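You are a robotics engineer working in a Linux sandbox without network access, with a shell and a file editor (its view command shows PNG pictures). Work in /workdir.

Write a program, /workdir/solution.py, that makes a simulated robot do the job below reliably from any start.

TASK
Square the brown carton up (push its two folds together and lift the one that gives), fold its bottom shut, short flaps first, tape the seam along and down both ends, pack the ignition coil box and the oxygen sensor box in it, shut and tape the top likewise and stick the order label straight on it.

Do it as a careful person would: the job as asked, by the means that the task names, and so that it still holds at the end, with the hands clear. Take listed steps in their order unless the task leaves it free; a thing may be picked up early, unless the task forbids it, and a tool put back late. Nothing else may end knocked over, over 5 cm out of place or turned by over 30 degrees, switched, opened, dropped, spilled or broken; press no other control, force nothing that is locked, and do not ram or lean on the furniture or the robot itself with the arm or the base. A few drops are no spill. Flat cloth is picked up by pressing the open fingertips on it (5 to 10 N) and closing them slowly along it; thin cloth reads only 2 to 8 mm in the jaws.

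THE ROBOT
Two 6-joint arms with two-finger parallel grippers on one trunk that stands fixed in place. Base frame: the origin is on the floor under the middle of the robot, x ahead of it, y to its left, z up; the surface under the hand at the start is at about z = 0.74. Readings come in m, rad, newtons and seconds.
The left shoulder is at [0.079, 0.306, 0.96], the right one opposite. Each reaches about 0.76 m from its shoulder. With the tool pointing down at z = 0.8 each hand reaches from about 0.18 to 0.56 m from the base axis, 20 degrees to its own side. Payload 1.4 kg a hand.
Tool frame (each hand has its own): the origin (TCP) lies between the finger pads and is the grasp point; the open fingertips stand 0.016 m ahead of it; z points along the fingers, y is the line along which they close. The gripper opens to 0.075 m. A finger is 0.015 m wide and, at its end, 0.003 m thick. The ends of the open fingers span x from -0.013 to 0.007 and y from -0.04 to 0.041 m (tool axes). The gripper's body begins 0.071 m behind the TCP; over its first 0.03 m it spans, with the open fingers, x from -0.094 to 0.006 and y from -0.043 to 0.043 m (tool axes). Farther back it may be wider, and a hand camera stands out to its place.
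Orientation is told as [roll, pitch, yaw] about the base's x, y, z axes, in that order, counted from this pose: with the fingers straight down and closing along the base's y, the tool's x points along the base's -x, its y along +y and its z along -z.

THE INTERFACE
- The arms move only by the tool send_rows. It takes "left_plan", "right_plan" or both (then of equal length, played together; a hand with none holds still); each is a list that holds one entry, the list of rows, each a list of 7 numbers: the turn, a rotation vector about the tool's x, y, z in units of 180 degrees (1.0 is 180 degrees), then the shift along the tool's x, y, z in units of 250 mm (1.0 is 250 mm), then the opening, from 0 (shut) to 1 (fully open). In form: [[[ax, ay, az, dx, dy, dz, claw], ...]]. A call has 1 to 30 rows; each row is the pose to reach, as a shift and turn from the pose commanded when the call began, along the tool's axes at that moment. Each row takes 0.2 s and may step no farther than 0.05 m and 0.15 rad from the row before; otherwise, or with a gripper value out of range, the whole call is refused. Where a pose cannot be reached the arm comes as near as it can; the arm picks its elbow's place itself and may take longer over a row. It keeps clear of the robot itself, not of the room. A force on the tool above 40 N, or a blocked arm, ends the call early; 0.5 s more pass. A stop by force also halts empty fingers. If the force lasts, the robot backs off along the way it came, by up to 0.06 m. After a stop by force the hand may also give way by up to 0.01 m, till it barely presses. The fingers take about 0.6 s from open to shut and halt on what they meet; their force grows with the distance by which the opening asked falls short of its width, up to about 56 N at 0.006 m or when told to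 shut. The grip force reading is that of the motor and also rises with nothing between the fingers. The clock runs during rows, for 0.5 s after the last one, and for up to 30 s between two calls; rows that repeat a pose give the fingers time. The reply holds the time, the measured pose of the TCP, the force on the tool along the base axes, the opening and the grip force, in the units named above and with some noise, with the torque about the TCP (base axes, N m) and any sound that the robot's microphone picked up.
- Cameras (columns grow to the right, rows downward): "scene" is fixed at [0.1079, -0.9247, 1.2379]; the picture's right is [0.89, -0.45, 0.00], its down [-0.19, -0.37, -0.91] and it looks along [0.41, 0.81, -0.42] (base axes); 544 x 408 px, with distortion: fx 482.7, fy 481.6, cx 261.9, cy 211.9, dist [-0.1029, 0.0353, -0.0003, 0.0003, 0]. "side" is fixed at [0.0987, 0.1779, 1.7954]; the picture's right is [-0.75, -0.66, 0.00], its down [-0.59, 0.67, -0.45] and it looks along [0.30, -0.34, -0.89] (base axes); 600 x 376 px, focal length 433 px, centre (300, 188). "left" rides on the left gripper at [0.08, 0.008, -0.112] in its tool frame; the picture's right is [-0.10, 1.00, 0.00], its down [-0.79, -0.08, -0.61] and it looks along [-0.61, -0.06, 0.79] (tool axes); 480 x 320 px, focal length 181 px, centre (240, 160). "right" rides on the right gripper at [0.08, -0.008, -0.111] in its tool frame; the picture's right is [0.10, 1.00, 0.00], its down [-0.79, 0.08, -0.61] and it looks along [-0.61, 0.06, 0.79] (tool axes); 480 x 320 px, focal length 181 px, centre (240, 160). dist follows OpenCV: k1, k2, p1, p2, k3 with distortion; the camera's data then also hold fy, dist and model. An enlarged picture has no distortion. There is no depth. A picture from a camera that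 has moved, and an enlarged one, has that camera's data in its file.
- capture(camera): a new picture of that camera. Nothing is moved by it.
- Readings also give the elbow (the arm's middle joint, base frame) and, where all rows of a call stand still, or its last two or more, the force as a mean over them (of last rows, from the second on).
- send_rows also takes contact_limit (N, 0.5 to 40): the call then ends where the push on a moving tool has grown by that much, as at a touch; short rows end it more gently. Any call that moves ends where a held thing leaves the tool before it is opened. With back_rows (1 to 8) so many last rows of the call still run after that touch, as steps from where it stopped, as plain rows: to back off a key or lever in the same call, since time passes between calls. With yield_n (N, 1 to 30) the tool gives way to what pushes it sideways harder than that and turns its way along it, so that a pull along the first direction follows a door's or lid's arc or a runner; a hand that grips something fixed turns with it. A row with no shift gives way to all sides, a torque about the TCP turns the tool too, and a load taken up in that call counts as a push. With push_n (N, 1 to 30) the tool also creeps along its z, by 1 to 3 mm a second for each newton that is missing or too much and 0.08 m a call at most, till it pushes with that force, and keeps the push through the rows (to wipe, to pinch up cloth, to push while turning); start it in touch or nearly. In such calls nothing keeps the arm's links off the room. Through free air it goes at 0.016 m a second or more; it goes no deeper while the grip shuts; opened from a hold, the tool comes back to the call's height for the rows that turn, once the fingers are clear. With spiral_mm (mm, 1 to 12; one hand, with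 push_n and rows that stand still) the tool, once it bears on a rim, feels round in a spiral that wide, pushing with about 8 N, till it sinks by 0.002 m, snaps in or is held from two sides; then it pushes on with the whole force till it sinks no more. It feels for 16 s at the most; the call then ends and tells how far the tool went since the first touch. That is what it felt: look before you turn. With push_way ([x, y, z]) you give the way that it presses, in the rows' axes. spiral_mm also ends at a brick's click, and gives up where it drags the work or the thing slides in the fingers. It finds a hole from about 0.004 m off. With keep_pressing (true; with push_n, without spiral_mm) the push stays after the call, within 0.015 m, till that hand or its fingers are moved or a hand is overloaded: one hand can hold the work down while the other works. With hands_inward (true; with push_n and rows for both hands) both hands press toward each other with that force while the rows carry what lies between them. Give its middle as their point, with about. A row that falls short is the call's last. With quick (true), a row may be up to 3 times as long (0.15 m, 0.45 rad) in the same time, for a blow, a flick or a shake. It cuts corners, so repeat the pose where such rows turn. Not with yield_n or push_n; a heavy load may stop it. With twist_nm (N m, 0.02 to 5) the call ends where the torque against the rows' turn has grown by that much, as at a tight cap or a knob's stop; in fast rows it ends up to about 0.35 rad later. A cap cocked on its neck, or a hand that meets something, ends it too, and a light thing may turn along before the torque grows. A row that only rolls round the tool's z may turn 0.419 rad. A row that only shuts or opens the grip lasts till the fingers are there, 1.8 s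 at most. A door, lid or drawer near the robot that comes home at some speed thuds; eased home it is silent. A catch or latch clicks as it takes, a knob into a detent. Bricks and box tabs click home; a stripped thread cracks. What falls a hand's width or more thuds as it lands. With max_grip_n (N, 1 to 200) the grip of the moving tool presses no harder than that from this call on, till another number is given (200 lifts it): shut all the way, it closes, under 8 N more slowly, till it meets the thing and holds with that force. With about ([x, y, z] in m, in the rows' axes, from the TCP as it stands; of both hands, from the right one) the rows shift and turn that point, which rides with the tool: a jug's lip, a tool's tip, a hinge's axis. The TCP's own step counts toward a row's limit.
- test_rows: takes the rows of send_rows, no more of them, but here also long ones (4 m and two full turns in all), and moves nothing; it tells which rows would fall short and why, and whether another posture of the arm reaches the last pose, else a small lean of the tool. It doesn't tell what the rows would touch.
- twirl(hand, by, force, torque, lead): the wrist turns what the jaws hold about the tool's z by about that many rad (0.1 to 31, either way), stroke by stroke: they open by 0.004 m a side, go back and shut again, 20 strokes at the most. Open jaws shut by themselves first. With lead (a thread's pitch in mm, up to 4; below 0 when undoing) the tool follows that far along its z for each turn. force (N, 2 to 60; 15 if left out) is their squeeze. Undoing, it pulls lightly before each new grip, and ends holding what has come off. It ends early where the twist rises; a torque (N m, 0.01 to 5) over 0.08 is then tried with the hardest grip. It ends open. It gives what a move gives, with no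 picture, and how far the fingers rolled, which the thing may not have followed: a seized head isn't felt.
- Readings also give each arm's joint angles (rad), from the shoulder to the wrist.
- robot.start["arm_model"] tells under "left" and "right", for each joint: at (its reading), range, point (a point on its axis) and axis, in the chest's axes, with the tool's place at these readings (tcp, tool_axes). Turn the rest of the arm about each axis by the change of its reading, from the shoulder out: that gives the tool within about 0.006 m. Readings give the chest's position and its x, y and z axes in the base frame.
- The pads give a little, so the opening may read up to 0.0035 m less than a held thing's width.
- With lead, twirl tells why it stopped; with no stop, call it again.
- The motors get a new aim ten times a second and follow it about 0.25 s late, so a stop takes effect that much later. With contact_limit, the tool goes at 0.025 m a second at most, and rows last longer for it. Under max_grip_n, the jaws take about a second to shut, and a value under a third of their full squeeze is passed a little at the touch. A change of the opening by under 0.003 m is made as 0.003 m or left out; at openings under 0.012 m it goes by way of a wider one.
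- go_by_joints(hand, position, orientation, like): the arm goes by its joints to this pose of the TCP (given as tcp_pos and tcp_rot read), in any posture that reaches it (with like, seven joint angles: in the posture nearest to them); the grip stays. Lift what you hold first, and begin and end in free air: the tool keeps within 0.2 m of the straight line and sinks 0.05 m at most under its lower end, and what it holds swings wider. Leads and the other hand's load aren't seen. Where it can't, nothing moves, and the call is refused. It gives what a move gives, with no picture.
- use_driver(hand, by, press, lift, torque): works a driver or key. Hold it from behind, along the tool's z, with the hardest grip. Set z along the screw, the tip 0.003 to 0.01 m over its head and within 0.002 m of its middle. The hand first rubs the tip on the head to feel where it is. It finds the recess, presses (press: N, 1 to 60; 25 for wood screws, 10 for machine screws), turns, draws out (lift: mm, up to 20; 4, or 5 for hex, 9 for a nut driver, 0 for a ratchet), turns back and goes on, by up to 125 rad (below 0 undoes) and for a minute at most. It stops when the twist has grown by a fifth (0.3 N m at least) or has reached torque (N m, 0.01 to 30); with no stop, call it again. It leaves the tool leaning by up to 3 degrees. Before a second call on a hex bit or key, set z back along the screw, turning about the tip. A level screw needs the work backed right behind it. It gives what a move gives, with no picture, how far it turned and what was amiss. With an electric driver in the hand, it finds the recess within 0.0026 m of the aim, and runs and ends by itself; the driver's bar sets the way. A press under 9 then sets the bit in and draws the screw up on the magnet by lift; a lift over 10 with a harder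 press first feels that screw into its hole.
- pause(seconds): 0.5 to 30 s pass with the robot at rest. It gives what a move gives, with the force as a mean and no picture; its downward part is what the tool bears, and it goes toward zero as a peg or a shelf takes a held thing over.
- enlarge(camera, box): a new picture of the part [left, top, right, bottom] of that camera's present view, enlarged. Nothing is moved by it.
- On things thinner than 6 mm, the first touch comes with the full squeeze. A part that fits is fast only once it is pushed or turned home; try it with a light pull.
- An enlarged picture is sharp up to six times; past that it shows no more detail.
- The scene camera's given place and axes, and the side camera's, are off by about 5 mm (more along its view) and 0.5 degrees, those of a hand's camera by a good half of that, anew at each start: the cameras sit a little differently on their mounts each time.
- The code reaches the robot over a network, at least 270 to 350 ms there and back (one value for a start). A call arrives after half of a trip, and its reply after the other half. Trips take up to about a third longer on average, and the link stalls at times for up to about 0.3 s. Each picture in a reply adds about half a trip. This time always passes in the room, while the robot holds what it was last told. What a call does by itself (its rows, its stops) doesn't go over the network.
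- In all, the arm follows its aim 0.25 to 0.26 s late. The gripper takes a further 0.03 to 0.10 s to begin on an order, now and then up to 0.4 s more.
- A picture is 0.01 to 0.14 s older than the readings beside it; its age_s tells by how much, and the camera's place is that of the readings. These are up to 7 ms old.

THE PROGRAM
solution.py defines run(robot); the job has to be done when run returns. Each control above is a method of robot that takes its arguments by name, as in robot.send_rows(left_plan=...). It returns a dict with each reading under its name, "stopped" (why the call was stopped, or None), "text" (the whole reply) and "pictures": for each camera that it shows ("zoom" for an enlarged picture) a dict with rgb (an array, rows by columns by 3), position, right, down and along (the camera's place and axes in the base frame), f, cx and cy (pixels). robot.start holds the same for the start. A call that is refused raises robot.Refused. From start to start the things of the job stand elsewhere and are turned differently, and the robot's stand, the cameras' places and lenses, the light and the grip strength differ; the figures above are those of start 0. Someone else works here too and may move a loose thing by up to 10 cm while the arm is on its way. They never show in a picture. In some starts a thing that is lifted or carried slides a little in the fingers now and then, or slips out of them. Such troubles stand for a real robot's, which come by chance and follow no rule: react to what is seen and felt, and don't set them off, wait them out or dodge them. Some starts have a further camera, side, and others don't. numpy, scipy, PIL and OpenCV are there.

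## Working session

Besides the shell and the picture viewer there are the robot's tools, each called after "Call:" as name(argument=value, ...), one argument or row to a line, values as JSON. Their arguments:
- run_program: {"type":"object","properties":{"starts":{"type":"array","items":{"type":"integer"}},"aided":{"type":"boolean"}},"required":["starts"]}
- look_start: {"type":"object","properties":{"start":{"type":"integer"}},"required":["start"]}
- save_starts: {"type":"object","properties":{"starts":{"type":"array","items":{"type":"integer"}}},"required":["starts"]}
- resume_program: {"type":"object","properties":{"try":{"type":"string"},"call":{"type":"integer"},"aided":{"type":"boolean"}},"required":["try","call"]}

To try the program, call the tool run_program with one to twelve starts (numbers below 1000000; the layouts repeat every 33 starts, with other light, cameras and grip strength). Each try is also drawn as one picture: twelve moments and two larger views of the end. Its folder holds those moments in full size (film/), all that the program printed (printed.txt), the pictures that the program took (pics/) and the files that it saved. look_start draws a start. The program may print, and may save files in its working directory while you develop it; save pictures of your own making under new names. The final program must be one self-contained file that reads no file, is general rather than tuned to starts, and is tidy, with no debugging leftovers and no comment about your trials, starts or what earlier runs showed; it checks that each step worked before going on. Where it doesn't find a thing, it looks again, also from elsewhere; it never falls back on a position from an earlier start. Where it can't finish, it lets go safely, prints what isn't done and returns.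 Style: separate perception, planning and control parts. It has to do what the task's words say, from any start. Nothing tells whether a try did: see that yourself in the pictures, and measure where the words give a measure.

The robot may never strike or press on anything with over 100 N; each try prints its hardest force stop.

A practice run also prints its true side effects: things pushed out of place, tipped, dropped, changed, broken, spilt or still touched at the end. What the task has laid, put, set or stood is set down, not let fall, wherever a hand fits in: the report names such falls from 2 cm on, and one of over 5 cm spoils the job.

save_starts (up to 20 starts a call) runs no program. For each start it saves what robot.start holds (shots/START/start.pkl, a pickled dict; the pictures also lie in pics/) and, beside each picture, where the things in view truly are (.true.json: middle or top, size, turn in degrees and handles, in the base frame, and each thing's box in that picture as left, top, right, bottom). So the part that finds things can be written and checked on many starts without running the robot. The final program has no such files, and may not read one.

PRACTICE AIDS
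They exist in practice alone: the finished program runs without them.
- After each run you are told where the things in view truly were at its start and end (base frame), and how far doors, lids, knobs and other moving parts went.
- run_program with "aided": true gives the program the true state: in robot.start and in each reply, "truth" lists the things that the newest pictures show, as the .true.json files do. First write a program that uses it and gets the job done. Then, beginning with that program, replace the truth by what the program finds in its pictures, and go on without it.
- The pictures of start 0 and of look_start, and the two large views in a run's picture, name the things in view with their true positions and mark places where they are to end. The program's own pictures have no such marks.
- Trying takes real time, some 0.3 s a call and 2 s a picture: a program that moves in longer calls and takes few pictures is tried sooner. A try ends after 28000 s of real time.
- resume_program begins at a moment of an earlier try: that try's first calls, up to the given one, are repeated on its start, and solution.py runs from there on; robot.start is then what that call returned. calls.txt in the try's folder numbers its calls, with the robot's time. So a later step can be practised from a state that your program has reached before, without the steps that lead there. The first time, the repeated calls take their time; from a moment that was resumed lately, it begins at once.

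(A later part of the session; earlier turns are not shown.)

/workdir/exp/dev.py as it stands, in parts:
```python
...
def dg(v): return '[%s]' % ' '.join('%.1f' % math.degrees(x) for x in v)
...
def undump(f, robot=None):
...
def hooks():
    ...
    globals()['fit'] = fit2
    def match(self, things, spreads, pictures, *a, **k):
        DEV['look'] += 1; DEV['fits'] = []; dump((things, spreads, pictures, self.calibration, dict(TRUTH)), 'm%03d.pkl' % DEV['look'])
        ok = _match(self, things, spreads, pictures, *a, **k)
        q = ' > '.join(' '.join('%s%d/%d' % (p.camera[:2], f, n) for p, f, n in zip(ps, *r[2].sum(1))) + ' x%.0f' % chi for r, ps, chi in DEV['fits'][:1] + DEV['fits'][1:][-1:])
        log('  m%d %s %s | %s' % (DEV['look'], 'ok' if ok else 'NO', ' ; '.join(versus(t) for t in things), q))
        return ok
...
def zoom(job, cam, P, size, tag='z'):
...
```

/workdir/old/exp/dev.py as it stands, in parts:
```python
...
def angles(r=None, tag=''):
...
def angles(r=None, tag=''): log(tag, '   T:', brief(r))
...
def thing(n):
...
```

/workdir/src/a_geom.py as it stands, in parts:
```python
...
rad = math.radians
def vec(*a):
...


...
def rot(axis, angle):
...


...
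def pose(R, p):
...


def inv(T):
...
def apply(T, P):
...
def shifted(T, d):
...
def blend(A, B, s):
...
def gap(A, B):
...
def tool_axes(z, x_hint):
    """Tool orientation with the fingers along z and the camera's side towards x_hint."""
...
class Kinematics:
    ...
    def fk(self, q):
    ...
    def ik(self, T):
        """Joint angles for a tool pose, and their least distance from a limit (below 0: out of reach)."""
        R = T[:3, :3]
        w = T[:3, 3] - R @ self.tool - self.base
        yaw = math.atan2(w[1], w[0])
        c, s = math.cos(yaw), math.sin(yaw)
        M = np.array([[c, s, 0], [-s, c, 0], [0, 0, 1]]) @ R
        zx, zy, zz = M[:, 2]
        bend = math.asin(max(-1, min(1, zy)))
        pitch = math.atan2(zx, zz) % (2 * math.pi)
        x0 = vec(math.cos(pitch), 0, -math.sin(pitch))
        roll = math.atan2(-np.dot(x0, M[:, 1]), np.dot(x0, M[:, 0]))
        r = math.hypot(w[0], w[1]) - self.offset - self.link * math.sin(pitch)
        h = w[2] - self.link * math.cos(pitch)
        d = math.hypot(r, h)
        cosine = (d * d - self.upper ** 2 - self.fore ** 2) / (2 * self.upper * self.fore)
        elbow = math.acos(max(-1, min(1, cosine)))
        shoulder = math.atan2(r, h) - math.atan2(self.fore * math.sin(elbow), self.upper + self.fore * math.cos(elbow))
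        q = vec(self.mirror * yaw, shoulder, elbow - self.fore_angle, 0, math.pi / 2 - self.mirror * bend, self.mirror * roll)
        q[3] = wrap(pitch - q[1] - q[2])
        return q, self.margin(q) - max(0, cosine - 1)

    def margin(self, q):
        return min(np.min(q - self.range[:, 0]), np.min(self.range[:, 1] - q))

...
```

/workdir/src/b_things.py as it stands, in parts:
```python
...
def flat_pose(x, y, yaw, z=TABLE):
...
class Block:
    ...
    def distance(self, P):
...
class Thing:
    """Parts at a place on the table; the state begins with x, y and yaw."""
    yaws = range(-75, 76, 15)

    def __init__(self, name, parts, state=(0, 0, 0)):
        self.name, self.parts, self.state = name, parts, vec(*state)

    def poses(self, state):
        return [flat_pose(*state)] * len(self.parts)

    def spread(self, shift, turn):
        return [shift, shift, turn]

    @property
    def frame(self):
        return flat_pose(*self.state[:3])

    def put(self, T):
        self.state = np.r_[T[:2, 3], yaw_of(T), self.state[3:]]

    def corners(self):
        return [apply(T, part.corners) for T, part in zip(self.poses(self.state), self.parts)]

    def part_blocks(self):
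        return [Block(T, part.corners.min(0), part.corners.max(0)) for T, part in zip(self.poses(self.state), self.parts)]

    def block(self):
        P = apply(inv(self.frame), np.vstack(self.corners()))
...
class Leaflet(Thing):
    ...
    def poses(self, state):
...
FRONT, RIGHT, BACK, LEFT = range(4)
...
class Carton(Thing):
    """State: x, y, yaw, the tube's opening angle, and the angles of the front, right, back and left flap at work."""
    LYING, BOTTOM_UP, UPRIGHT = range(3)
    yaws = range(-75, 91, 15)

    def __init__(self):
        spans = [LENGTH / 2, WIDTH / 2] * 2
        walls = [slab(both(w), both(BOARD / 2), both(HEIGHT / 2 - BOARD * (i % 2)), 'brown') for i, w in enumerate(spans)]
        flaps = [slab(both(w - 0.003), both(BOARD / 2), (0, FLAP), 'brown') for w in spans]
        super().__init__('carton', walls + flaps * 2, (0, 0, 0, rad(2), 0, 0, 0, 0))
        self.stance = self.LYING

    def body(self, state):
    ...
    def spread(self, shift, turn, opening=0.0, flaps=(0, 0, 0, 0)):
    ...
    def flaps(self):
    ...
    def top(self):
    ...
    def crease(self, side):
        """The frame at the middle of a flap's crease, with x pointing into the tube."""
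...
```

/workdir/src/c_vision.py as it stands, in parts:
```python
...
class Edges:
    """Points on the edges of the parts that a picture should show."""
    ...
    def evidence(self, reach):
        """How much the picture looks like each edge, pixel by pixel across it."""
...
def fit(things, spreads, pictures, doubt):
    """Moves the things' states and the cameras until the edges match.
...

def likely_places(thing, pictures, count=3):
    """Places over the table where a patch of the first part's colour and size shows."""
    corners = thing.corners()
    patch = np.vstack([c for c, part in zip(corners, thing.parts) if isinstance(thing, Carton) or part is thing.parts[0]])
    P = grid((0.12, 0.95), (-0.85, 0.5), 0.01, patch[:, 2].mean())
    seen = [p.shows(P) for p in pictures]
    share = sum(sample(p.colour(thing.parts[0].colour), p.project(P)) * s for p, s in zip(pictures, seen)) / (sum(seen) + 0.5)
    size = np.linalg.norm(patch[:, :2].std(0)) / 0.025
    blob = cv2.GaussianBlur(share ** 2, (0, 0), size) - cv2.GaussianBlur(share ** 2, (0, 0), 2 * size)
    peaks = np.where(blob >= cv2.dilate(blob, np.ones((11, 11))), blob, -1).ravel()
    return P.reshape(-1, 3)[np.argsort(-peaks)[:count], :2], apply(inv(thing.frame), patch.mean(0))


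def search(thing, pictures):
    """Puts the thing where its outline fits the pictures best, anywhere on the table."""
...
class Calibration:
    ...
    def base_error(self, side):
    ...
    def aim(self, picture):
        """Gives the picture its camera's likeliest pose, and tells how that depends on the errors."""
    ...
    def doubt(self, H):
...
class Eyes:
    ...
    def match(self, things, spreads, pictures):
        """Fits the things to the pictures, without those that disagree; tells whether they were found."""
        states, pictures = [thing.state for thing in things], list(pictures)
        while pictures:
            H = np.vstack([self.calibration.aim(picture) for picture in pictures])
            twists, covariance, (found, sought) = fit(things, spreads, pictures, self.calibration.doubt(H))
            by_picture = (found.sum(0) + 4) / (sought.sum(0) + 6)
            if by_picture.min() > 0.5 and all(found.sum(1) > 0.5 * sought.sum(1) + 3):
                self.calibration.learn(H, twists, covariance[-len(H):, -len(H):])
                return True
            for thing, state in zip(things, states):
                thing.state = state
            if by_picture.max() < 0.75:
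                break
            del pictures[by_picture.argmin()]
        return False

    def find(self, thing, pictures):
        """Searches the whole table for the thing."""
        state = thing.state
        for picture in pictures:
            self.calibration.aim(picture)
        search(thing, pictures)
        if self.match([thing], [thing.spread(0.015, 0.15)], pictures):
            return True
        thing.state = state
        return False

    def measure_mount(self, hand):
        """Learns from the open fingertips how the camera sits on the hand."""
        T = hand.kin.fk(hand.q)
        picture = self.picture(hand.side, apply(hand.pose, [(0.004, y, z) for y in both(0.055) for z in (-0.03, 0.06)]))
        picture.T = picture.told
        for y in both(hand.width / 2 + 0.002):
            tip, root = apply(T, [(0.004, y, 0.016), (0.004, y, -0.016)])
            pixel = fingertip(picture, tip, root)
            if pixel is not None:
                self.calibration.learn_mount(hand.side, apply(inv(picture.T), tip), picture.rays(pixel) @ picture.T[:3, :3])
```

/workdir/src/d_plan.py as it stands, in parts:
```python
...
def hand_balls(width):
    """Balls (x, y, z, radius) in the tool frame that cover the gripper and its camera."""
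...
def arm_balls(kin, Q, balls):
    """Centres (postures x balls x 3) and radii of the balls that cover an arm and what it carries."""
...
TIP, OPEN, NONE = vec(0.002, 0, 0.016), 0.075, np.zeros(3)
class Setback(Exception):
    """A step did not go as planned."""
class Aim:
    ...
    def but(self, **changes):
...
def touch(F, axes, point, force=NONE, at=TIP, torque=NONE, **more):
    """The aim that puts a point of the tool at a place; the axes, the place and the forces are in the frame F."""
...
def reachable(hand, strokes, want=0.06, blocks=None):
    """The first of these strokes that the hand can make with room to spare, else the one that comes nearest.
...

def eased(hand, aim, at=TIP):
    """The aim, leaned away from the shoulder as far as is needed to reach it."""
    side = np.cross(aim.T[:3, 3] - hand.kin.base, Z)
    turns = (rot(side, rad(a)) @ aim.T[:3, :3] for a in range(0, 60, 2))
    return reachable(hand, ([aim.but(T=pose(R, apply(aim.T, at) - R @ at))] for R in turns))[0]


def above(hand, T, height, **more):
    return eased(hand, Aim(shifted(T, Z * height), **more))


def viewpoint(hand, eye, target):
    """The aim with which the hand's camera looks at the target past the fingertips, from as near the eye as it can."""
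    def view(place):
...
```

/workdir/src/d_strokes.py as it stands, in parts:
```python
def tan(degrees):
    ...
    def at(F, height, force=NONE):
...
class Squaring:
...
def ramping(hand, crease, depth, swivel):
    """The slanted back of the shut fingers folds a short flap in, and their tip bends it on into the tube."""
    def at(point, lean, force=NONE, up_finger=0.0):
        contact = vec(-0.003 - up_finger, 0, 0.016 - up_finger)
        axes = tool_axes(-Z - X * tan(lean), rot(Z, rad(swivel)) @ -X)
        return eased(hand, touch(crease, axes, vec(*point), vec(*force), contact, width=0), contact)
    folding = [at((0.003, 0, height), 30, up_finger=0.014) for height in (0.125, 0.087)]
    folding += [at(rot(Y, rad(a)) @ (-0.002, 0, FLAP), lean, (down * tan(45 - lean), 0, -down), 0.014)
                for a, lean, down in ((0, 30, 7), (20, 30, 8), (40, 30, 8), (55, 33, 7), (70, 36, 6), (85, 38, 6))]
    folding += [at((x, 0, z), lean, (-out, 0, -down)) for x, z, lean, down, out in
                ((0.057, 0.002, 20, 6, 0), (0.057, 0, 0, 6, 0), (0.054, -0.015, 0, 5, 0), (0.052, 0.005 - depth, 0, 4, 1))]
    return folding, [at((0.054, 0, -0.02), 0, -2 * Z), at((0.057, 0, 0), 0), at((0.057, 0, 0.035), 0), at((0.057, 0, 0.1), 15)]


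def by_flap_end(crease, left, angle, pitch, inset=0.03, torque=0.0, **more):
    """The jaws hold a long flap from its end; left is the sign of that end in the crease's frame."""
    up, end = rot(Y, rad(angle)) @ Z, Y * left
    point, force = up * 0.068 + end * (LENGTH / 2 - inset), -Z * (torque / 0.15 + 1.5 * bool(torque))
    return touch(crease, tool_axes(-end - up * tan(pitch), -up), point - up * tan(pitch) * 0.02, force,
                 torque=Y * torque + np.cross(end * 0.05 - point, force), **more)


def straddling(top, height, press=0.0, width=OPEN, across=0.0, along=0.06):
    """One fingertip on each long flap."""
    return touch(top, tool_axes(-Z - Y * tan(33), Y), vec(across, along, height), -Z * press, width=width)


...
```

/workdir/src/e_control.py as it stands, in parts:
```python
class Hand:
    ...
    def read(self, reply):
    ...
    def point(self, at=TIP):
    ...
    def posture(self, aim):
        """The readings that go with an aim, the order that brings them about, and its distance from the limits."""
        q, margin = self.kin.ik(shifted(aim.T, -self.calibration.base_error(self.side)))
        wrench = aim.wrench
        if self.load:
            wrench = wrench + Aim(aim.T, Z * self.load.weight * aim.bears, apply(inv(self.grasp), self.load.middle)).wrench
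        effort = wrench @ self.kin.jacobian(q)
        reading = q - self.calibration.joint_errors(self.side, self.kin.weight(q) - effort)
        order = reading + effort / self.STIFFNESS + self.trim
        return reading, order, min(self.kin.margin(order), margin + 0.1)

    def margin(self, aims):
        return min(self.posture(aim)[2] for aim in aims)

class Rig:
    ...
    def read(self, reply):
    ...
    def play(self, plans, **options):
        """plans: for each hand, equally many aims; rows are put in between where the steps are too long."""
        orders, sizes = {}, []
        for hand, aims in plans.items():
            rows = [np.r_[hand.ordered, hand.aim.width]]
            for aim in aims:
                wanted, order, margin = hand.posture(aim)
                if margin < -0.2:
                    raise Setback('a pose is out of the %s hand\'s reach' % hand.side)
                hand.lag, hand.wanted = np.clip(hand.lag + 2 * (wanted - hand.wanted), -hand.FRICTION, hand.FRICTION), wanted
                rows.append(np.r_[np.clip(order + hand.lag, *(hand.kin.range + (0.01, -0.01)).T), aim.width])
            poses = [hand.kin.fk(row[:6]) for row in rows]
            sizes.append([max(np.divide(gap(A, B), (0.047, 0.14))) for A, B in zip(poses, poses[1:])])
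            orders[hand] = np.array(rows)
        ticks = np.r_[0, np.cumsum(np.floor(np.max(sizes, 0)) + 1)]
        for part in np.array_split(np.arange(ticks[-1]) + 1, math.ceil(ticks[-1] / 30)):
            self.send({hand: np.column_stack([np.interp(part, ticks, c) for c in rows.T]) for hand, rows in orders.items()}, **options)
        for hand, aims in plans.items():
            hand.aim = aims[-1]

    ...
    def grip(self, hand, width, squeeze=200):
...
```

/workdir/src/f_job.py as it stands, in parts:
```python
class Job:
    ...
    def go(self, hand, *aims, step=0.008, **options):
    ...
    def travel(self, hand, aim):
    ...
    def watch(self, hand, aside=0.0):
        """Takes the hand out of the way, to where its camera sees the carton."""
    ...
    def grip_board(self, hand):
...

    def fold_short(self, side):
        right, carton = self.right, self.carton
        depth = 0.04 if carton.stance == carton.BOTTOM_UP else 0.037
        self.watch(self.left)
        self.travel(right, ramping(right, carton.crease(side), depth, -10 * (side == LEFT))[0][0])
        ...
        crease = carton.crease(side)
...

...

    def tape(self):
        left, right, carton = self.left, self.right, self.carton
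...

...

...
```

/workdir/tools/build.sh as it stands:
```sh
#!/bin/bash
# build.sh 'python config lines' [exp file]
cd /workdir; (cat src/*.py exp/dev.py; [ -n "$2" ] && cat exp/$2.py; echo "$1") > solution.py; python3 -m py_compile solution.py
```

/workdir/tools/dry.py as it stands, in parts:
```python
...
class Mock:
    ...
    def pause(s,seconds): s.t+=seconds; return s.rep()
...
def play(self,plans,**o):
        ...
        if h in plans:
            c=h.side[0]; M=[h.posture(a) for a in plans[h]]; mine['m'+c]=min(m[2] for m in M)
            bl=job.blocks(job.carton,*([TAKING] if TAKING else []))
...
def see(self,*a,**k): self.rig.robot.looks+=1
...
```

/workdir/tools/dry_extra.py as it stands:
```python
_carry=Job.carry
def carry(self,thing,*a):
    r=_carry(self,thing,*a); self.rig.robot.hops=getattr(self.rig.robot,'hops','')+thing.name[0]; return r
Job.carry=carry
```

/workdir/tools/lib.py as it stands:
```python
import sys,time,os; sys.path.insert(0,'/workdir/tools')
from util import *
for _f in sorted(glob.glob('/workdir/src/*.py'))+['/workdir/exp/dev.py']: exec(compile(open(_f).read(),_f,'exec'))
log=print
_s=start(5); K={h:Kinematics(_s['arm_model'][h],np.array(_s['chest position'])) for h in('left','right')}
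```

View /workdir/runs/059_start13/film.png

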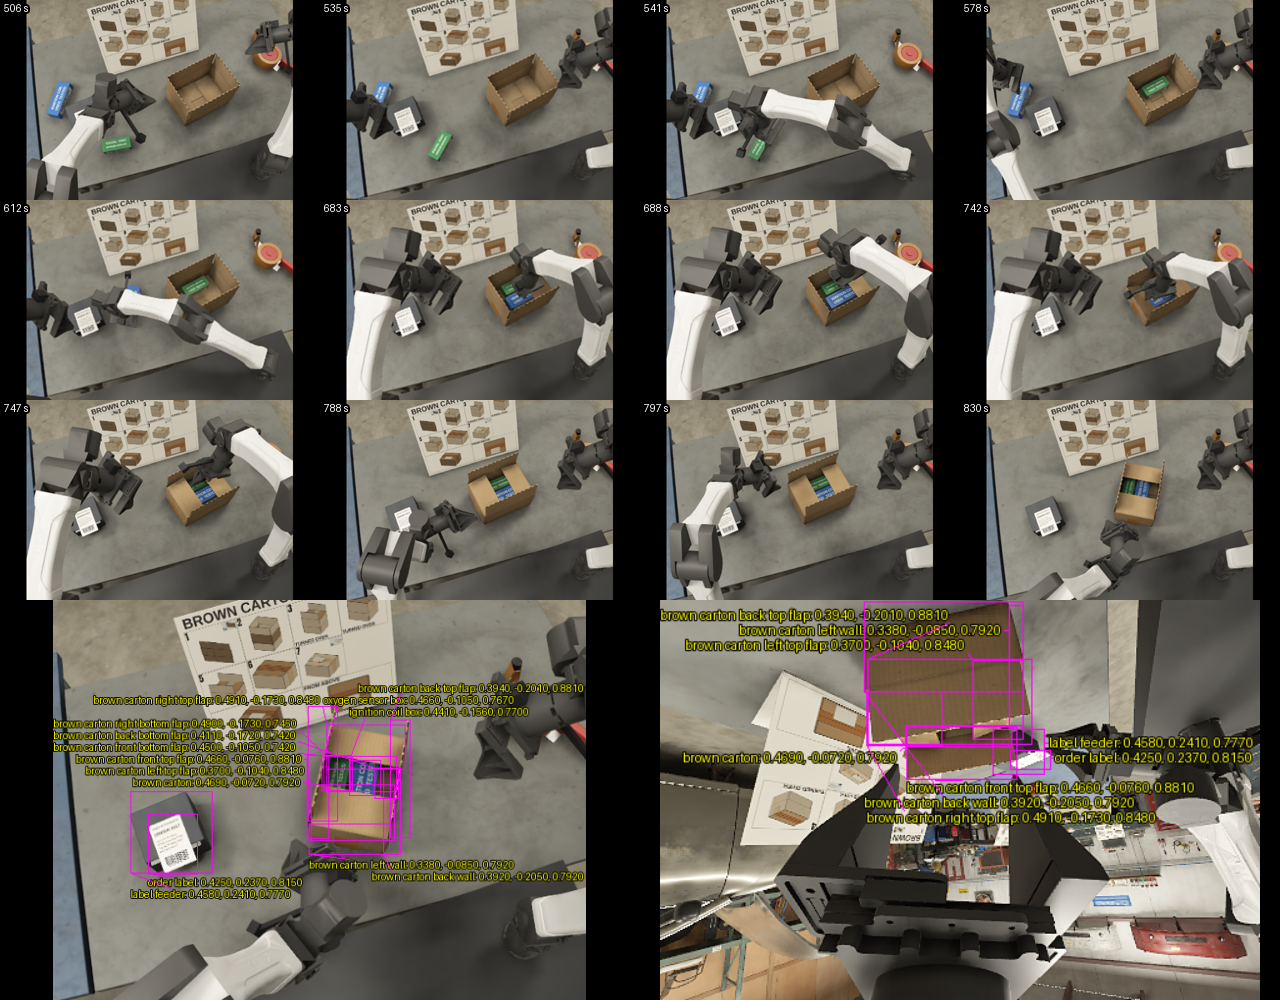

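```bash
cd /workdir
cat > /tmp/sc.py <<'E'
exec(open('/workdir/tools/lib.py').read())
def agreement(thing, state, pictures):
    score = 0
    for picture in pictures:
        hits = Edges(picture, thing.parts, thing.poses(state)).evidence(6)[:, 4:9].max(1, initial=0)
        score += (np.minimum(hits, 0.4) - 0.2).sum()
    return score
for f in sys.argv[1:]:
    things,spreads,pics,cal,tr=undump(f); c=things[0]
    H=np.vstack([cal.aim(p) for p in pics]); fit(things,spreads,pics,cal.doubt(H))
    print(f,dg(c.state[2:]),[(k[13:],v['now']) for k,v in tr.items() if ('top' if c.stance==2 else 'bottom')+' flap' in k])
    for i in range(4,8):
        t0=time.time(); A=np.arange(-12,100,4); S=[]
        for a in A:
            s=c.state.copy(); s[i]=rad(a); S.append(agreement(c,s,pics))
        S=np.array(S); print('  ',i,A[S.argmax()],'%.1fs'%(time.time()-t0),' '.join('%.0f'%v for v in S.max()-S))
        c.state[i]=rad(A[S.argmax()])
E
python3 /tmp/sc.py runs/059_start13/m03[468].pkl runs/059_start13/m040.pkl runs/057_start13/m021.pkl runs/058_start13/m033.pkl
```

```text
runs/059_start13/m034.pkl [11.3 91.2 1.1 77.2 0.0 3.8] [('right top flap', 76.8), ('left top flap', 1.5), ('front top flap', 0.2), ('back top flap', 0.4)]
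   4 0 0.9s 20 19 12 0 7 15 16 15 14 17 20 20 23 26 25 25 26 26 25 25 25 23 24 25 25 25 23 23
   5 72 1.0s 24 22 22 19 10 16 17 18 16 15 16 17 17 16 16 17 11 8 8 4 6 0 0 2 5 5 8 11
   6 0 1.0s 23 19 9 0 11 16 15 15 13 16 19 21 23 25 25 26 27 27 27 26 27 25 25 25 23 25 24 22
   7 20 1.0s 16 19 13 8 5 7 5 8 0 1 2 1 4 5 5 3 3 4 3 3 2 3 2 2 2 4 6 7
runs/059_start13/m036.pkl [11.3 91.1 0.6 77.9 -0.2 75.2] [('right top flap', 76.8), ('left top flap', 76.9), ('front top flap', 0.2), ('back top flap', 0.4)]
   4 0 1.0s 24 23 12 0 9 17 20 19 21 22 25 26 28 29 30 31 32 34 33 32 31 31 29 29 28 29 29 28
   5 76 1.0s 9 10 9 9 8 8 8 8 6 5 6 7 7 7 7 8 5 4 6 7 9 4 0 0 2 1 1 1
   6 0 1.0s 21 18 8 0 11 14 11 17 17 20 24 26 27 29 29 31 32 32 32 32 33 32 30 31 30 30 29 27
   7 80 1.0s 41 45 39 37 27 36 36 36 25 26 26 25 28 24 21 17 13 12 8 4 1 2 3 0 6 8 16 20
runs/059_start13/m038.pkl [7.6 90.3 48.1 89.2 0.8 90.3] [('right top flap', 76.7), ('left top flap', 76.9), ('front top flap', 0.2), ('back top flap', 7.2)]
   4 8 1.1s 29 33 31 22 1 0 12 23 17 20 22 22 23 24 24 24 25 24 25 25 24 22 16 15 16 22 22 17
   5 72 1.0s 21 18 18 18 17 18 19 18 4 4 9 10 11 11 10 8 6 5 4 4 2 0 1 2 3 6 7 7
   6 0 1.0s 18 11 2 0 2 14 19 22 14 17 17 16 16 19 22 26 29 31 34 35 36 35 34 32 33 33 34 33
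   7 88 1.0s 21 19 28 28 29 32 33 33 19 18 18 17 17 16 15 15 12 9 6 5 5 6 4 5 2 0 3 5
runs/059_start13/m040.pkl [60.7 90.0 47.3 82.1 7.3 88.6] [('right top flap', 76.7), ('left top flap', 76.9), ('front top flap', 6.6), ('back top flap', 7.2)]
   4 4 0.8s 32 29 26 12 0 2 7 12 11 14 14 17 17 19 21 19 20 22 21 20 19 27 29 29 30 28 31 28
   5 80 0.9s 18 16 15 16 14 16 17 19 12 11 7 7 13 13 14 11 12 12 14 11 10 4 1 0 3 5 8 5
   6 4 0.9s 24 21 16 9 0 2 7 10 15 18 19 20 22 23 21 22 21 21 24 27 25 29 31 29 28 28 31 27
   7 88 1.0s 26 26 26 27 27 29 29 30 15 14 16 15 14 13 11 6 4 3 2 2 5 9 6 1 1 0 6 10
runs/057_start13/m021.pkl [50.8 88.6 42.6 89.9 46.0 87.9] [('back bottom flap', 45.4), ('left bottom flap', 87.5), ('front bottom flap', 40.8), ('right bottom flap', 87.8)]
   4 40 1.0s 48 44 31 27 33 37 37 34 27 25 23 19 5 0 1 4 16 23 28 29 37 42 45 44 44 42 41 39
   5 88 1.1s 8 7 6 6 6 6 8 7 5 4 6 7 10 9 10 9 9 9 9 9 7 6 5 4 1 0 3 2
   6 44 1.1s 38 38 38 37 35 25 27 28 30 32 29 30 27 17 0 2 8 13 16 17 18 21 23 23 25 26 24 23
   7 88 1.1s 41 40 41 44 46 48 46 43 19 18 17 17 17 16 12 8 6 5 4 4 3 9 6 7 6 0 6 7
runs/058_start13/m033.pkl [14.1 90.0 1.5 0.1 0.4 2.3] [('right top flap', -0.8), ('left top flap', 55.2), ('front top flap', -0.7), ('back top flap', 1.2)]
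   4 0 0.9s 13 11 3 0 3 7 8 9 8 7 8 9 9 9 9 6 8 8 8 7 6 6 6 8 10 10 10 10
   5 -4 1.0s 8 4 0 3 4 4 4 2 3 5 5 6 6 4 4 4 6 7 6 4 2 5 5 5 4 5 5 4
   6 56 0.8s 8 3 0 1 5 4 4 6 3 6 6 6 3 2 4 5 2 0 1 3 5 5 7 7 7 7 6 6
   7 52 0.9s 11 16 15 15 17 16 16 16 8 8 7 4 7 6 1 0 0 0 1 2 5 6 4 4 6 6 5 6
```

```bash
cd /workdir && python3 -c "
import cv2,numpy as np
a=[cv2.imread('runs/059_start13/m0%d.jpg'%i) for i in (34,36)]
cv2.imwrite('view/a.png',np.vstack(a))"
```

```text
(no output)
```

View /workdir/view/a.png

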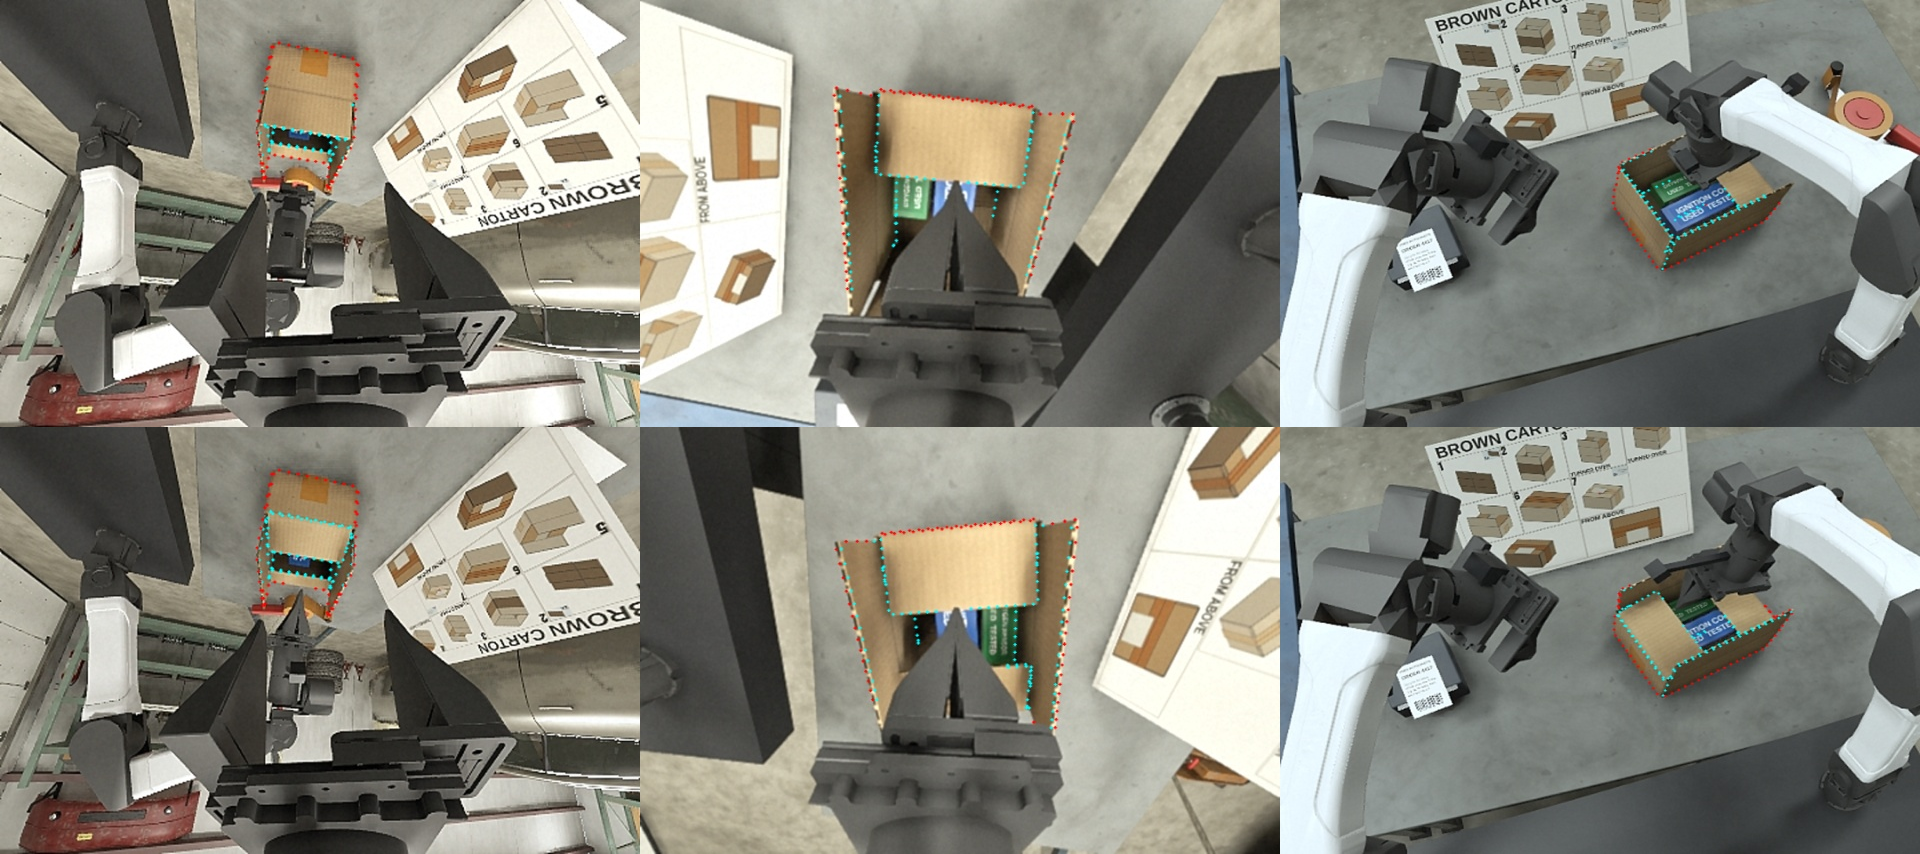

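```bash
cd /workdir && python3 - <<'E'
s=open('/tmp/sc.py').read()
s=s.replace("""hits = Edges(picture, thing.parts, thing.poses(state)).evidence(6)[:, 4:9].max(1, initial=0)
        score += (np.minimum(hits, 0.4) - 0.2).sum()""","""hits = Edges(picture, thing.parts, thing.poses(state)).evidence(12).reshape(-1, 5, 5).max(2)
        score += (np.minimum(hits, 0.4) @ (-0.25, -0.15, 1, -0.15, -0.25) - 0.1).sum()""").replace("'%.1fs'%(time.time()-t0),","")
open('/tmp/sc.py','w').write(s)
E
python3 /tmp/sc.py runs/059_start13/m03[468].pkl  runs/058_start13/m033.pkl
```

```text
runs/059_start13/m034.pkl [11.3 91.2 1.1 77.2 0.0 3.8] [('right top flap', 76.8), ('left top flap', 1.5), ('front top flap', 0.2), ('back top flap', 0.4)]
   4 0 24 24 15 0 9 19 17 17 21 24 23 22 23 25 23 23 25 25 25 24 24 23 23 25 24 23 23 23
   5 72 20 19 21 18 5 13 13 12 13 11 12 13 13 14 15 14 10 6 7 3 5 0 1 1 6 6 9 10
   6 0 23 20 10 0 16 22 20 17 17 19 20 22 23 24 24 24 24 24 24 23 24 23 22 22 21 21 20 20
   7 76 16 20 13 5 2 4 4 7 2 2 2 2 3 3 3 1 1 3 1 1 0 1 0 2 3 5 6 8
runs/059_start13/m036.pkl [11.3 91.1 0.6 77.9 -0.2 75.2] [('right top flap', 76.8), ('left top flap', 76.9), ('front top flap', 0.2), ('back top flap', 0.4)]
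   4 0 29 28 14 0 12 21 22 22 27 29 30 30 31 30 31 32 33 35 34 33 32 32 31 27 26 26 26 26
   5 80 7 7 7 7 6 6 6 6 5 4 4 6 7 6 6 6 4 2 4 6 7 4 0 0 3 2 1 1
   6 0 21 20 9 0 16 20 15 18 20 20 23 24 25 26 26 27 28 28 27 27 28 28 26 24 23 22 22 21
   7 68 37 41 37 33 20 30 28 28 18 18 19 18 20 18 17 14 11 11 7 2 0 1 3 1 8 9 16 20
runs/059_start13/m038.pkl [7.6 90.3 48.1 89.2 0.8 90.3] [('right top flap', 76.7), ('left top flap', 76.9), ('front top flap', 0.2), ('back top flap', 7.2)]
   4 8 34 42 41 29 4 0 15 26 25 28 29 28 29 29 29 28 29 28 30 30 29 24 19 18 21 24 23 19
   5 72 18 16 16 16 16 17 19 17 2 2 8 8 10 9 7 5 5 5 5 4 2 0 1 2 3 4 4 4
   6 0 21 13 3 0 4 18 23 26 22 21 22 21 20 22 24 27 31 32 34 34 35 33 30 28 29 27 25 26
   7 92 19 16 25 24 23 25 26 26 13 13 12 13 13 13 13 12 9 6 4 3 3 3 1 3 3 0 0 2
runs/058_start13/m033.pkl [14.1 90.0 1.5 0.1 0.4 2.3] [('right top flap', -0.8), ('left top flap', 55.2), ('front top flap', -0.7), ('back top flap', 1.2)]
   4 0 14 13 4 0 4 9 9 12 11 11 12 12 10 8 9 7 10 11 11 9 10 10 10 13 14 14 14 12
   5 -4 6 3 0 3 4 4 4 2 4 4 5 6 6 5 3 3 5 5 5 3 0 2 2 2 2 2 2 1
   6 0 10 8 2 0 4 3 4 5 6 8 10 10 6 6 9 11 9 6 8 10 12 11 12 13 14 10 10 9
   7 48 11 16 16 15 17 16 15 16 6 6 6 3 5 5 2 0 0 0 1 2 5 5 5 4 5 5 3 4
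```

```bash
cd /workdir && cat > /tmp/rp.py <<'E'
exec(open('/workdir/tools/lib.py').read())
job,_=undump('/workdir/runs/056_start13/s07.pkl'); R=job.right; c=job.carton; kin=R.kin
print(kin.range.T)
names=['elbow','f1','f2','f3','wrist','up','mot1','mot2']+['fing%d'%(i//2) for i in range(14)]+['rail']*9+['cyl','cen','st1','st2','cam']
B=c.part_blocks(); B=[B[0],B[2],B[4],B[6]]
for side,sw in((LEFT,-10),(RIGHT,0)):
  f,l=ramping(R,c.crease(side),.04,sw)
  for a in f[::2]+f[-1:]:
    q=kin.ik(a.T)[0]; P,r=arm_balls(kin,q[None],hand_balls(0)); d=np.min([b.distance(P[0])-r for b in B],0)
    print(side,(inv(c.crease(side))@a.T)[:3,2],q,round(R.margin([a]),2),names[d.argmin()],round(d.min(),3))
E
python3 /tmp/rp.py; python3 tools/mont.py view/a.png 2 700 runs/056_start13/film/09_203s.png runs/056_start13/film/10_232s.png
```

```text
[[-2.583 -1.536  0.44  -1.536  0.035 -2.059]
 [ 3.019  2.059  3.054  1.536  3.107  2.059]]
3 [-0.587  0.151 -0.795] [0.432 0.172 1.619 1.012 1.003 2.05 ] 0.02 fing6 0.056
3 [-0.603  0.174 -0.779] [0.442 0.17  1.838 0.753 0.994 2.066] 0.01 rail 0.011
3 [-0.5   -0.    -0.866] [0.335 0.321 1.62  1.125 1.052 1.922] 0.15 rail 0.017
3 [-0.588 -0.    -0.809] [0.234 0.358 1.744 1.018 0.943 1.822] 0.25 rail 0.009
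3 [-0.342 -0.    -0.94 ] [0.326 0.343 1.718 1.036 1.224 1.886] 0.19 rail 0.008
3 [-0.214  0.517 -0.829] [ 0.459 -0.028  2.361  0.219  1.494  2.024] 0.06 cyl -0.032
3 [-0.205  0.489 -0.848] [0.467 0.035 2.366 0.186 1.5   2.028] 0.05 cyl -0.029
1 [-0.508 -0.12  -0.853] [ 0.478  0.382  1.283  1.502  2.119 -1.252] 0.07 rail 0.073
1 [-0.5   -0.    -0.866] [ 0.449  0.473  1.345  1.463  2.077 -1.289] 0.15 rail 0.038
1 [-0.5   -0.    -0.866] [ 0.569  0.557  1.285  1.502  2.057 -1.156] 0.14 rail 0.028
1 [-0.588 -0.    -0.809] [ 0.651  0.669  1.285  1.492  2.129 -1.036] 0.14 mot2 0.014
1 [-0.342 -0.    -0.94 ] [ 0.577  0.553  1.414  1.306  1.895 -1.176] 0.3 rail 0.024
1 [ 0.  0. -1.] [ 0.422  0.437  1.555  1.15   1.571 -1.353] 0.43 rail 0.026
1 [ 0.  0. -1.] [ 0.417  0.452  1.614  1.076  1.571 -1.358] 0.5 rail 0.025
```

View /workdir/view/a.png

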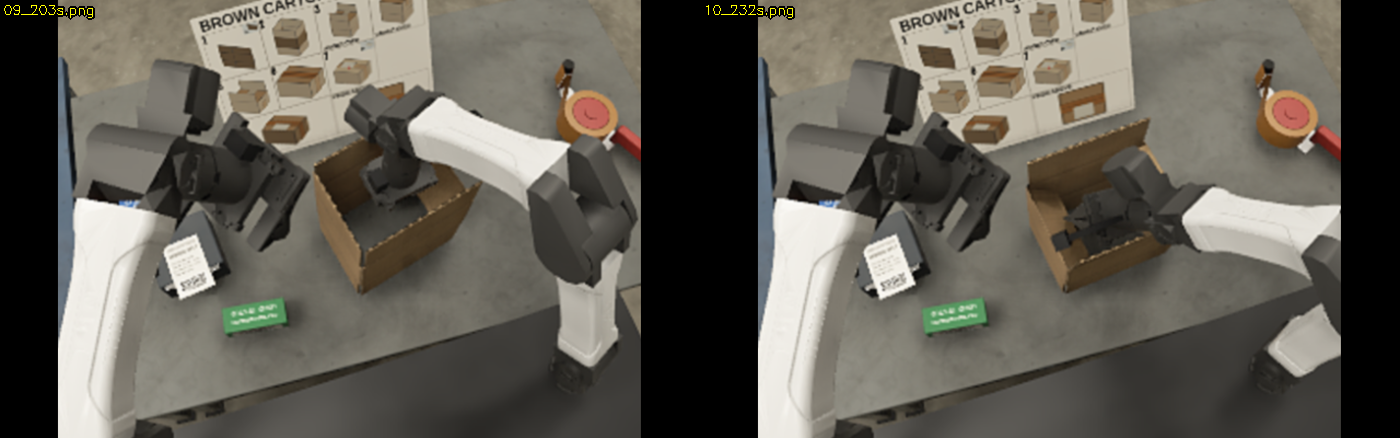

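```bash
cd /workdir && python3 - <<'E'
def sub(p,a,b,n=1):
    s=open(p).read(); assert s.count(a)>=1,(p,a); open(p,'w').write(s.replace(a,b) if n==0 else s.replace(a,b,n))
def between(p,a,b,new):
    s=open(p).read(); i=s.index(a); j=s.index(b,i) if b else len(s); open(p,'w').write(s[:i]+new+s[j:])
import inspect
open('tools/ed.py','w').write('''def sub(p,a,b,n=1):
    p='/workdir/'+p; s=open(p).read(); assert s.count(a)>=1,(p,a); open(p,'w').write(s.replace(a,b) if n==0 else s.replace(a,b,n))
def between(p,a,b,new):
    p='/workdir/'+p; s=open(p).read(); i=s.index(a); j=s.index(b,i) if b else len(s); open(p,'w').write(s[:i]+new+s[j:])
G,T,V,P,S,C,J=['src/%s.py'%n for n in 'a_geom b_things c_vision d_plan d_strokes e_control f_job'.split()]
''')
exec(open('tools/ed.py').read())
sub(G,'''        return q, self.margin(q) - max(0, cosine - 1)

    def margin(self, q):
        return min(np.min(q - self.range[:, 0]), np.min(self.range[:, 1] - q))''','''        return q, self.margins(q).min() - max(0, cosine - 1)

    def margins(self, q):
        return np.minimum(q - self.range[:, 0], self.range[:, 1] - q)''')
sub(C,'''and its distance from the limits."""
        q, margin = self.kin.ik(shifted(aim.T, -self.calibration.base_error(self.side)))''','''and its distances from the limits."""
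        T = shifted(aim.T, -self.calibration.base_error(self.side))
        q = self.kin.ik(T)[0]''')
sub(C,'''        return reading, order, min(self.kin.margin(order), margin + 0.1)

    def margin(self, aims):
        return min(self.posture(aim)[2] for aim in aims)''','''        return reading, order, np.minimum(self.kin.margins(order), self.kin.margins(q) + 0.1) - 10 * gap(self.kin.fk(q), T)[0]

    def margin(self, aims):
        return min(self.posture(aim)[2].min() for aim in aims)''')
sub(C,'''wanted, order, margin = hand.posture(aim)
                if margin < -0.2:''','''wanted, order, margins = hand.posture(aim)
                if margins.min() < -0.2:''')
between(P,'def eased(','def above(','''def eased(hand, aim, at=TIP):
    """The aim, leaned away from the shoulder as far as is needed to reach it."""
    side, tried = np.cross(aim.T[:3, 3] - hand.kin.base, Z), []
    for angle in range(0, 60, 2):
        R = rot(side, rad(angle)) @ aim.T[:3, :3]
        leaned = aim.but(T=pose(R, apply(aim.T, at) - R @ at))
        tried.append((hand.posture(leaned)[2][:4].min(), -angle, leaned))
        if tried[-1][0] > 0.065:
            break
    return max(tried)[2]


''')
sub(S,'''def straddling(''','''def bridging(top, height, press=0.0):
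    """One fingertip on each short flap."""
    return touch(top, tool_axes(X * tan(28) - Z, -X), vec(0.015, 0, height), -Z * press, width=OPEN)


def straddling(''')
sub(S,'''def bridging(''','''def leading(carton, side, pitch, place, fold):
    """The hand takes a long flap, rolls it over if it is to fold, leads the carton by it to the place, and leaves."""
    left, angle = 1 if side == FRONT else -1, carton.flaps[side]
    start = carton.crease(side)
    end = place @ inv(carton.frame) @ start
    rolls = ((15, 0.2), (32, 0.4), (45, 0.5), (60, 0.55), (70, 0.55), (77, 0.55), (45, 0)) if fold else ()
    aims = [by_flap_end(start, left, angle, pitch, -0.04, width=OPEN if angle < 25 else 0.026), by_flap_end(start, left, angle, pitch)]
    aims += [by_flap_end(start, left, max(a, angle), pitch, torque=torque) for a, torque in rolls]
    return aims + [by_flap_end(blend(start, end, s), left, 45 if fold else angle, pitch, inset) for s, inset in ((0.5, 0.03), (1, 0.03), (1, -0.04))]


def bridging(''')
sub(V,'''def likely_places(''','''def swing(thing, index, pictures):
    """Turns a flap to the angle at which its edges stand out most, if that is clearly another one."""
    def agreement(angle):
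        state = np.where(np.arange(len(thing.state)) == index, angle, thing.state)
        hits = np.vstack([Edges(picture, thing.parts, thing.poses(state)).evidence(12).reshape(-1, 5, 5).max(2) for picture in pictures])
        return (np.minimum(hits, 0.4) @ (-0.25, -0.15, 1, -0.15, -0.25) - 0.06).sum() - 4 * min(abs(angle - thing.state[index]) / 0.3, 1), state
    thing.state = max(map(agreement, np.radians(np.arange(-8, 96, 4))), key=lambda result: result[0])[1]


def likely_places(''')
between(V,'    def find(self','    def measure_mount','''    def follow(self, thing, spread, pictures):
        """Fits a thing that is about where it is thought to be; flaps in doubt are tried at all angles."""
        state, loose = thing.state, [i for i in range(4, len(spread)) if spread[i] >= Carton.LOOSE and isinstance(thing, Carton)]
        if loose:
            fit([thing], [spread], pictures, self.calibration.doubt(self.aim(pictures)))
            for index in loose:
                swing(thing, index, pictures)
        found = self.match([thing], [spread], pictures)
        thing.state = thing.state if found else state
        return found

    def find(self, thing, pictures):
        """Searches the whole table for the thing."""
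        state = thing.state
        self.aim(pictures)
        search(thing, pictures)
        found = self.follow(thing, thing.spread(0.015, 0.15, *thing.play), pictures)
        thing.state = thing.state if found else state
        return found

''')
sub(V,'''            H = np.vstack([self.calibration.aim(picture) for picture in pictures])
''','''            H = self.aim(pictures)
''')
sub(V,'''    def match(self''','''    def aim(self, pictures):
        return np.vstack([self.calibration.aim(picture) for picture in pictures])

    def match(self''')
sub(T,'''    yaws = range(-75, 76, 15)
''','''    yaws, play = range(-75, 76, 15), ()
''')
sub(T,'''    yaws = range(-75, 91, 15)
''','''    LOOSE = 0.2
    yaws = range(-75, 91, 15)
''')
sub(T,'''    @property
    def opening(self):''','''    @property
    def play(self):
        """How far the opening and the flaps may have changed unseen."""
        return (0.1, [0] * 4) if self.stance == self.LYING else (0.1, [self.LOOSE] * 4)

    @property
    def opening(self):''')
between(J,'    def fold_short(','    def tape(','''    def see_flap(self, side):
        self.see(self.carton, 0.01, 0.08, 0.06, 0.04 + Carton.LOOSE * np.eye(4)[side])
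        return self.carton.flaps[side]

    def fold_short(self, side):
        """Holds the flap bent well past flat, so that it springs back little."""
        right, carton = self.right, self.carton
        depth = 0.035 if carton.stance == carton.BOTTOM_UP else 0.031

        def stroke():
            return reachable(right, (ramping(right, carton.crease(side), depth, swivel) for swivel in (0, 6, -6, 12, -12, 18, -18)),
                             blocks=carton.part_blocks()[4:8:2])
        self.watch(self.left)
        self.travel(right, stroke()[0])
        self.see(carton, 0.006, 0.04, 0.03, [0.04] * 4)
        aims = stroke()
        self.go(right, *aims[:-4], rest=2)
        for _ in range(2):
            short = right.point()[2] - carton.crease(side)[2, 3] + depth
            if short > 0.005:
                self.go(right, right.aim.but(T=shifted(right.aim.T, -Z * 0.004)), step=0.002)
        self.rig.pause(25)
        self.go(right, *aims[-4:], step=0.012)
        carton.state[3], carton.state[4 + side] = rad(88), rad(77)
        if self.see_flap(side) < 64:
            raise Setback('the flap has sprung back')

    def lead(self, sides, place, fold=False):
        """Takes the carton to a place by one of its long flaps, and may fold that flap first."""
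        left, right, carton = self.left, self.right, self.carton
        bridge = fold and carton.flaps[::2].max() < 30

        def stroke():
            return reachable(left, (leading(carton, side, pitch, place, fold) for pitch in range(5, 36, 3) for side in sides), blocks=self.blocks(carton))
        self.watch(right)
        self.travel(left, stroke()[0])
        if bridge:
            self.travel(right, bridging(carton.top, 0.1))
        self.see(carton, 0.006, 0.04, 0.03, [0.04] * 4)
        aims = stroke()
        self.go(left, *aims[:2], step=0.015)
        self.grip_board(left)
        if bridge:
            self.go(right, bridging(carton.top, 0.025), bridging(carton.top, -0.004, 2))
        if fold:
            self.go(left, *aims[2:4], rest=2)
            if gap(left.pose, left.aim.T)[1] > rad(12):
                raise Setback('the long flap is caught on the short ones')
        if bridge:
            self.go(right, bridging(carton.top, 0.11), step=0.015)
            self.watch(right)
        if fold:
            self.go(left, *aims[4:-4])
            self.rig.pause(10)
        self.go(left, *aims[-3 - fold:-1])
        self.rig.grip(left, 0.022)
        self.go(left, aims[-1], step=0.015)
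        carton.put(place)

    def fold_long(self, side):
        carton = self.carton
        self.lead([side], flat_pose(*self.spot, rad(20)) if side == FRONT else flat_pose(self.spot[0], -0.105, rad(52)), fold=True)
        carton.state[[3, 4 + RIGHT, 4 + LEFT, 4 + side]] = np.radians((89, 87, 87, 44))
        if self.see_flap(side) < 33:
            raise Setback('the flap has sprung back')

''')
between(S,'    folding += [at((x, 0, z), lean, (-out','def by_flap_end','''    folding += [at((x, 0, z), lean, (-out, 0, -down)) for x, z, lean, down, out in
                ((0.057, 0.002, 20, 6, 0), (0.057, 0, 0, 6, 0), (0.054, -0.015, 0, 5, 0), (0.052, -depth, 0, 4, 1))]
    return folding + [at((0.054, 0, -0.02), 0, -2 * Z), at((0.057, 0, 0), 0), at((0.057, 0, 0.035), 0), at((0.057, 0, 0.1), 15)]


''')
E
sed -i "s/mine\['m'+c\]=min(m\[2\] for m in M)/mine['m'+c]=min(m[2].min() for m in M)/" tools/dry.py; python3 tools/dry.py -v 13 2>&1 | tail -22 | cut -c1-400
```

```text
       line 77 self.go(hand, above(hand, T, 0.045), Aim(T, bears=0), step=0.015) obstl=0.007
       line 78 self.rig.grip(hand, 0, thing.squeeze) obstl=0.007
       line 77 self.go(hand, above(hand, T, 0.045), Aim(T, bears=0), step=0.015) obstl=0.006
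       line 78 self.rig.grip(hand, 0, thing.squeeze) obstl=0.006
       line 246 self.go(left, *aims[4:-4]) bodyl=-0.000
       line 356 self.go(left, *stroke[:3]) obstl=-0.009
       line 357 self.rig.grip(left, 0) obstl=-0.009
       line 358 self.go(left, *stroke[3:6], step=0.012) obstl=-0.001
       line 360 self.go(left, *stroke[7:], step=0.006) bodyl=0.008
13 0.415 tioit 232 calls 38 looks 916 s cpu 23 | 2 make_room obstl=0.007 (1s) | 14 pack obstl=0.006 (3s) | 18 fold_long bodyl=-0.000 (1s) | 20 stick_label obstl=-0.009 bodyl=0.008 (2s)
```

```bash
cd /workdir && cat > exp/a.py <<'E'
def extra(job):
    for c in job.eyes.fixed + ['left']: zoom(job, c, job.carton.top[:3, 3] - Z * .03, .33, c)
E
tools/build.sh "RESUME=('059_start13',17)" a && echo ok
```

```text
ok
```

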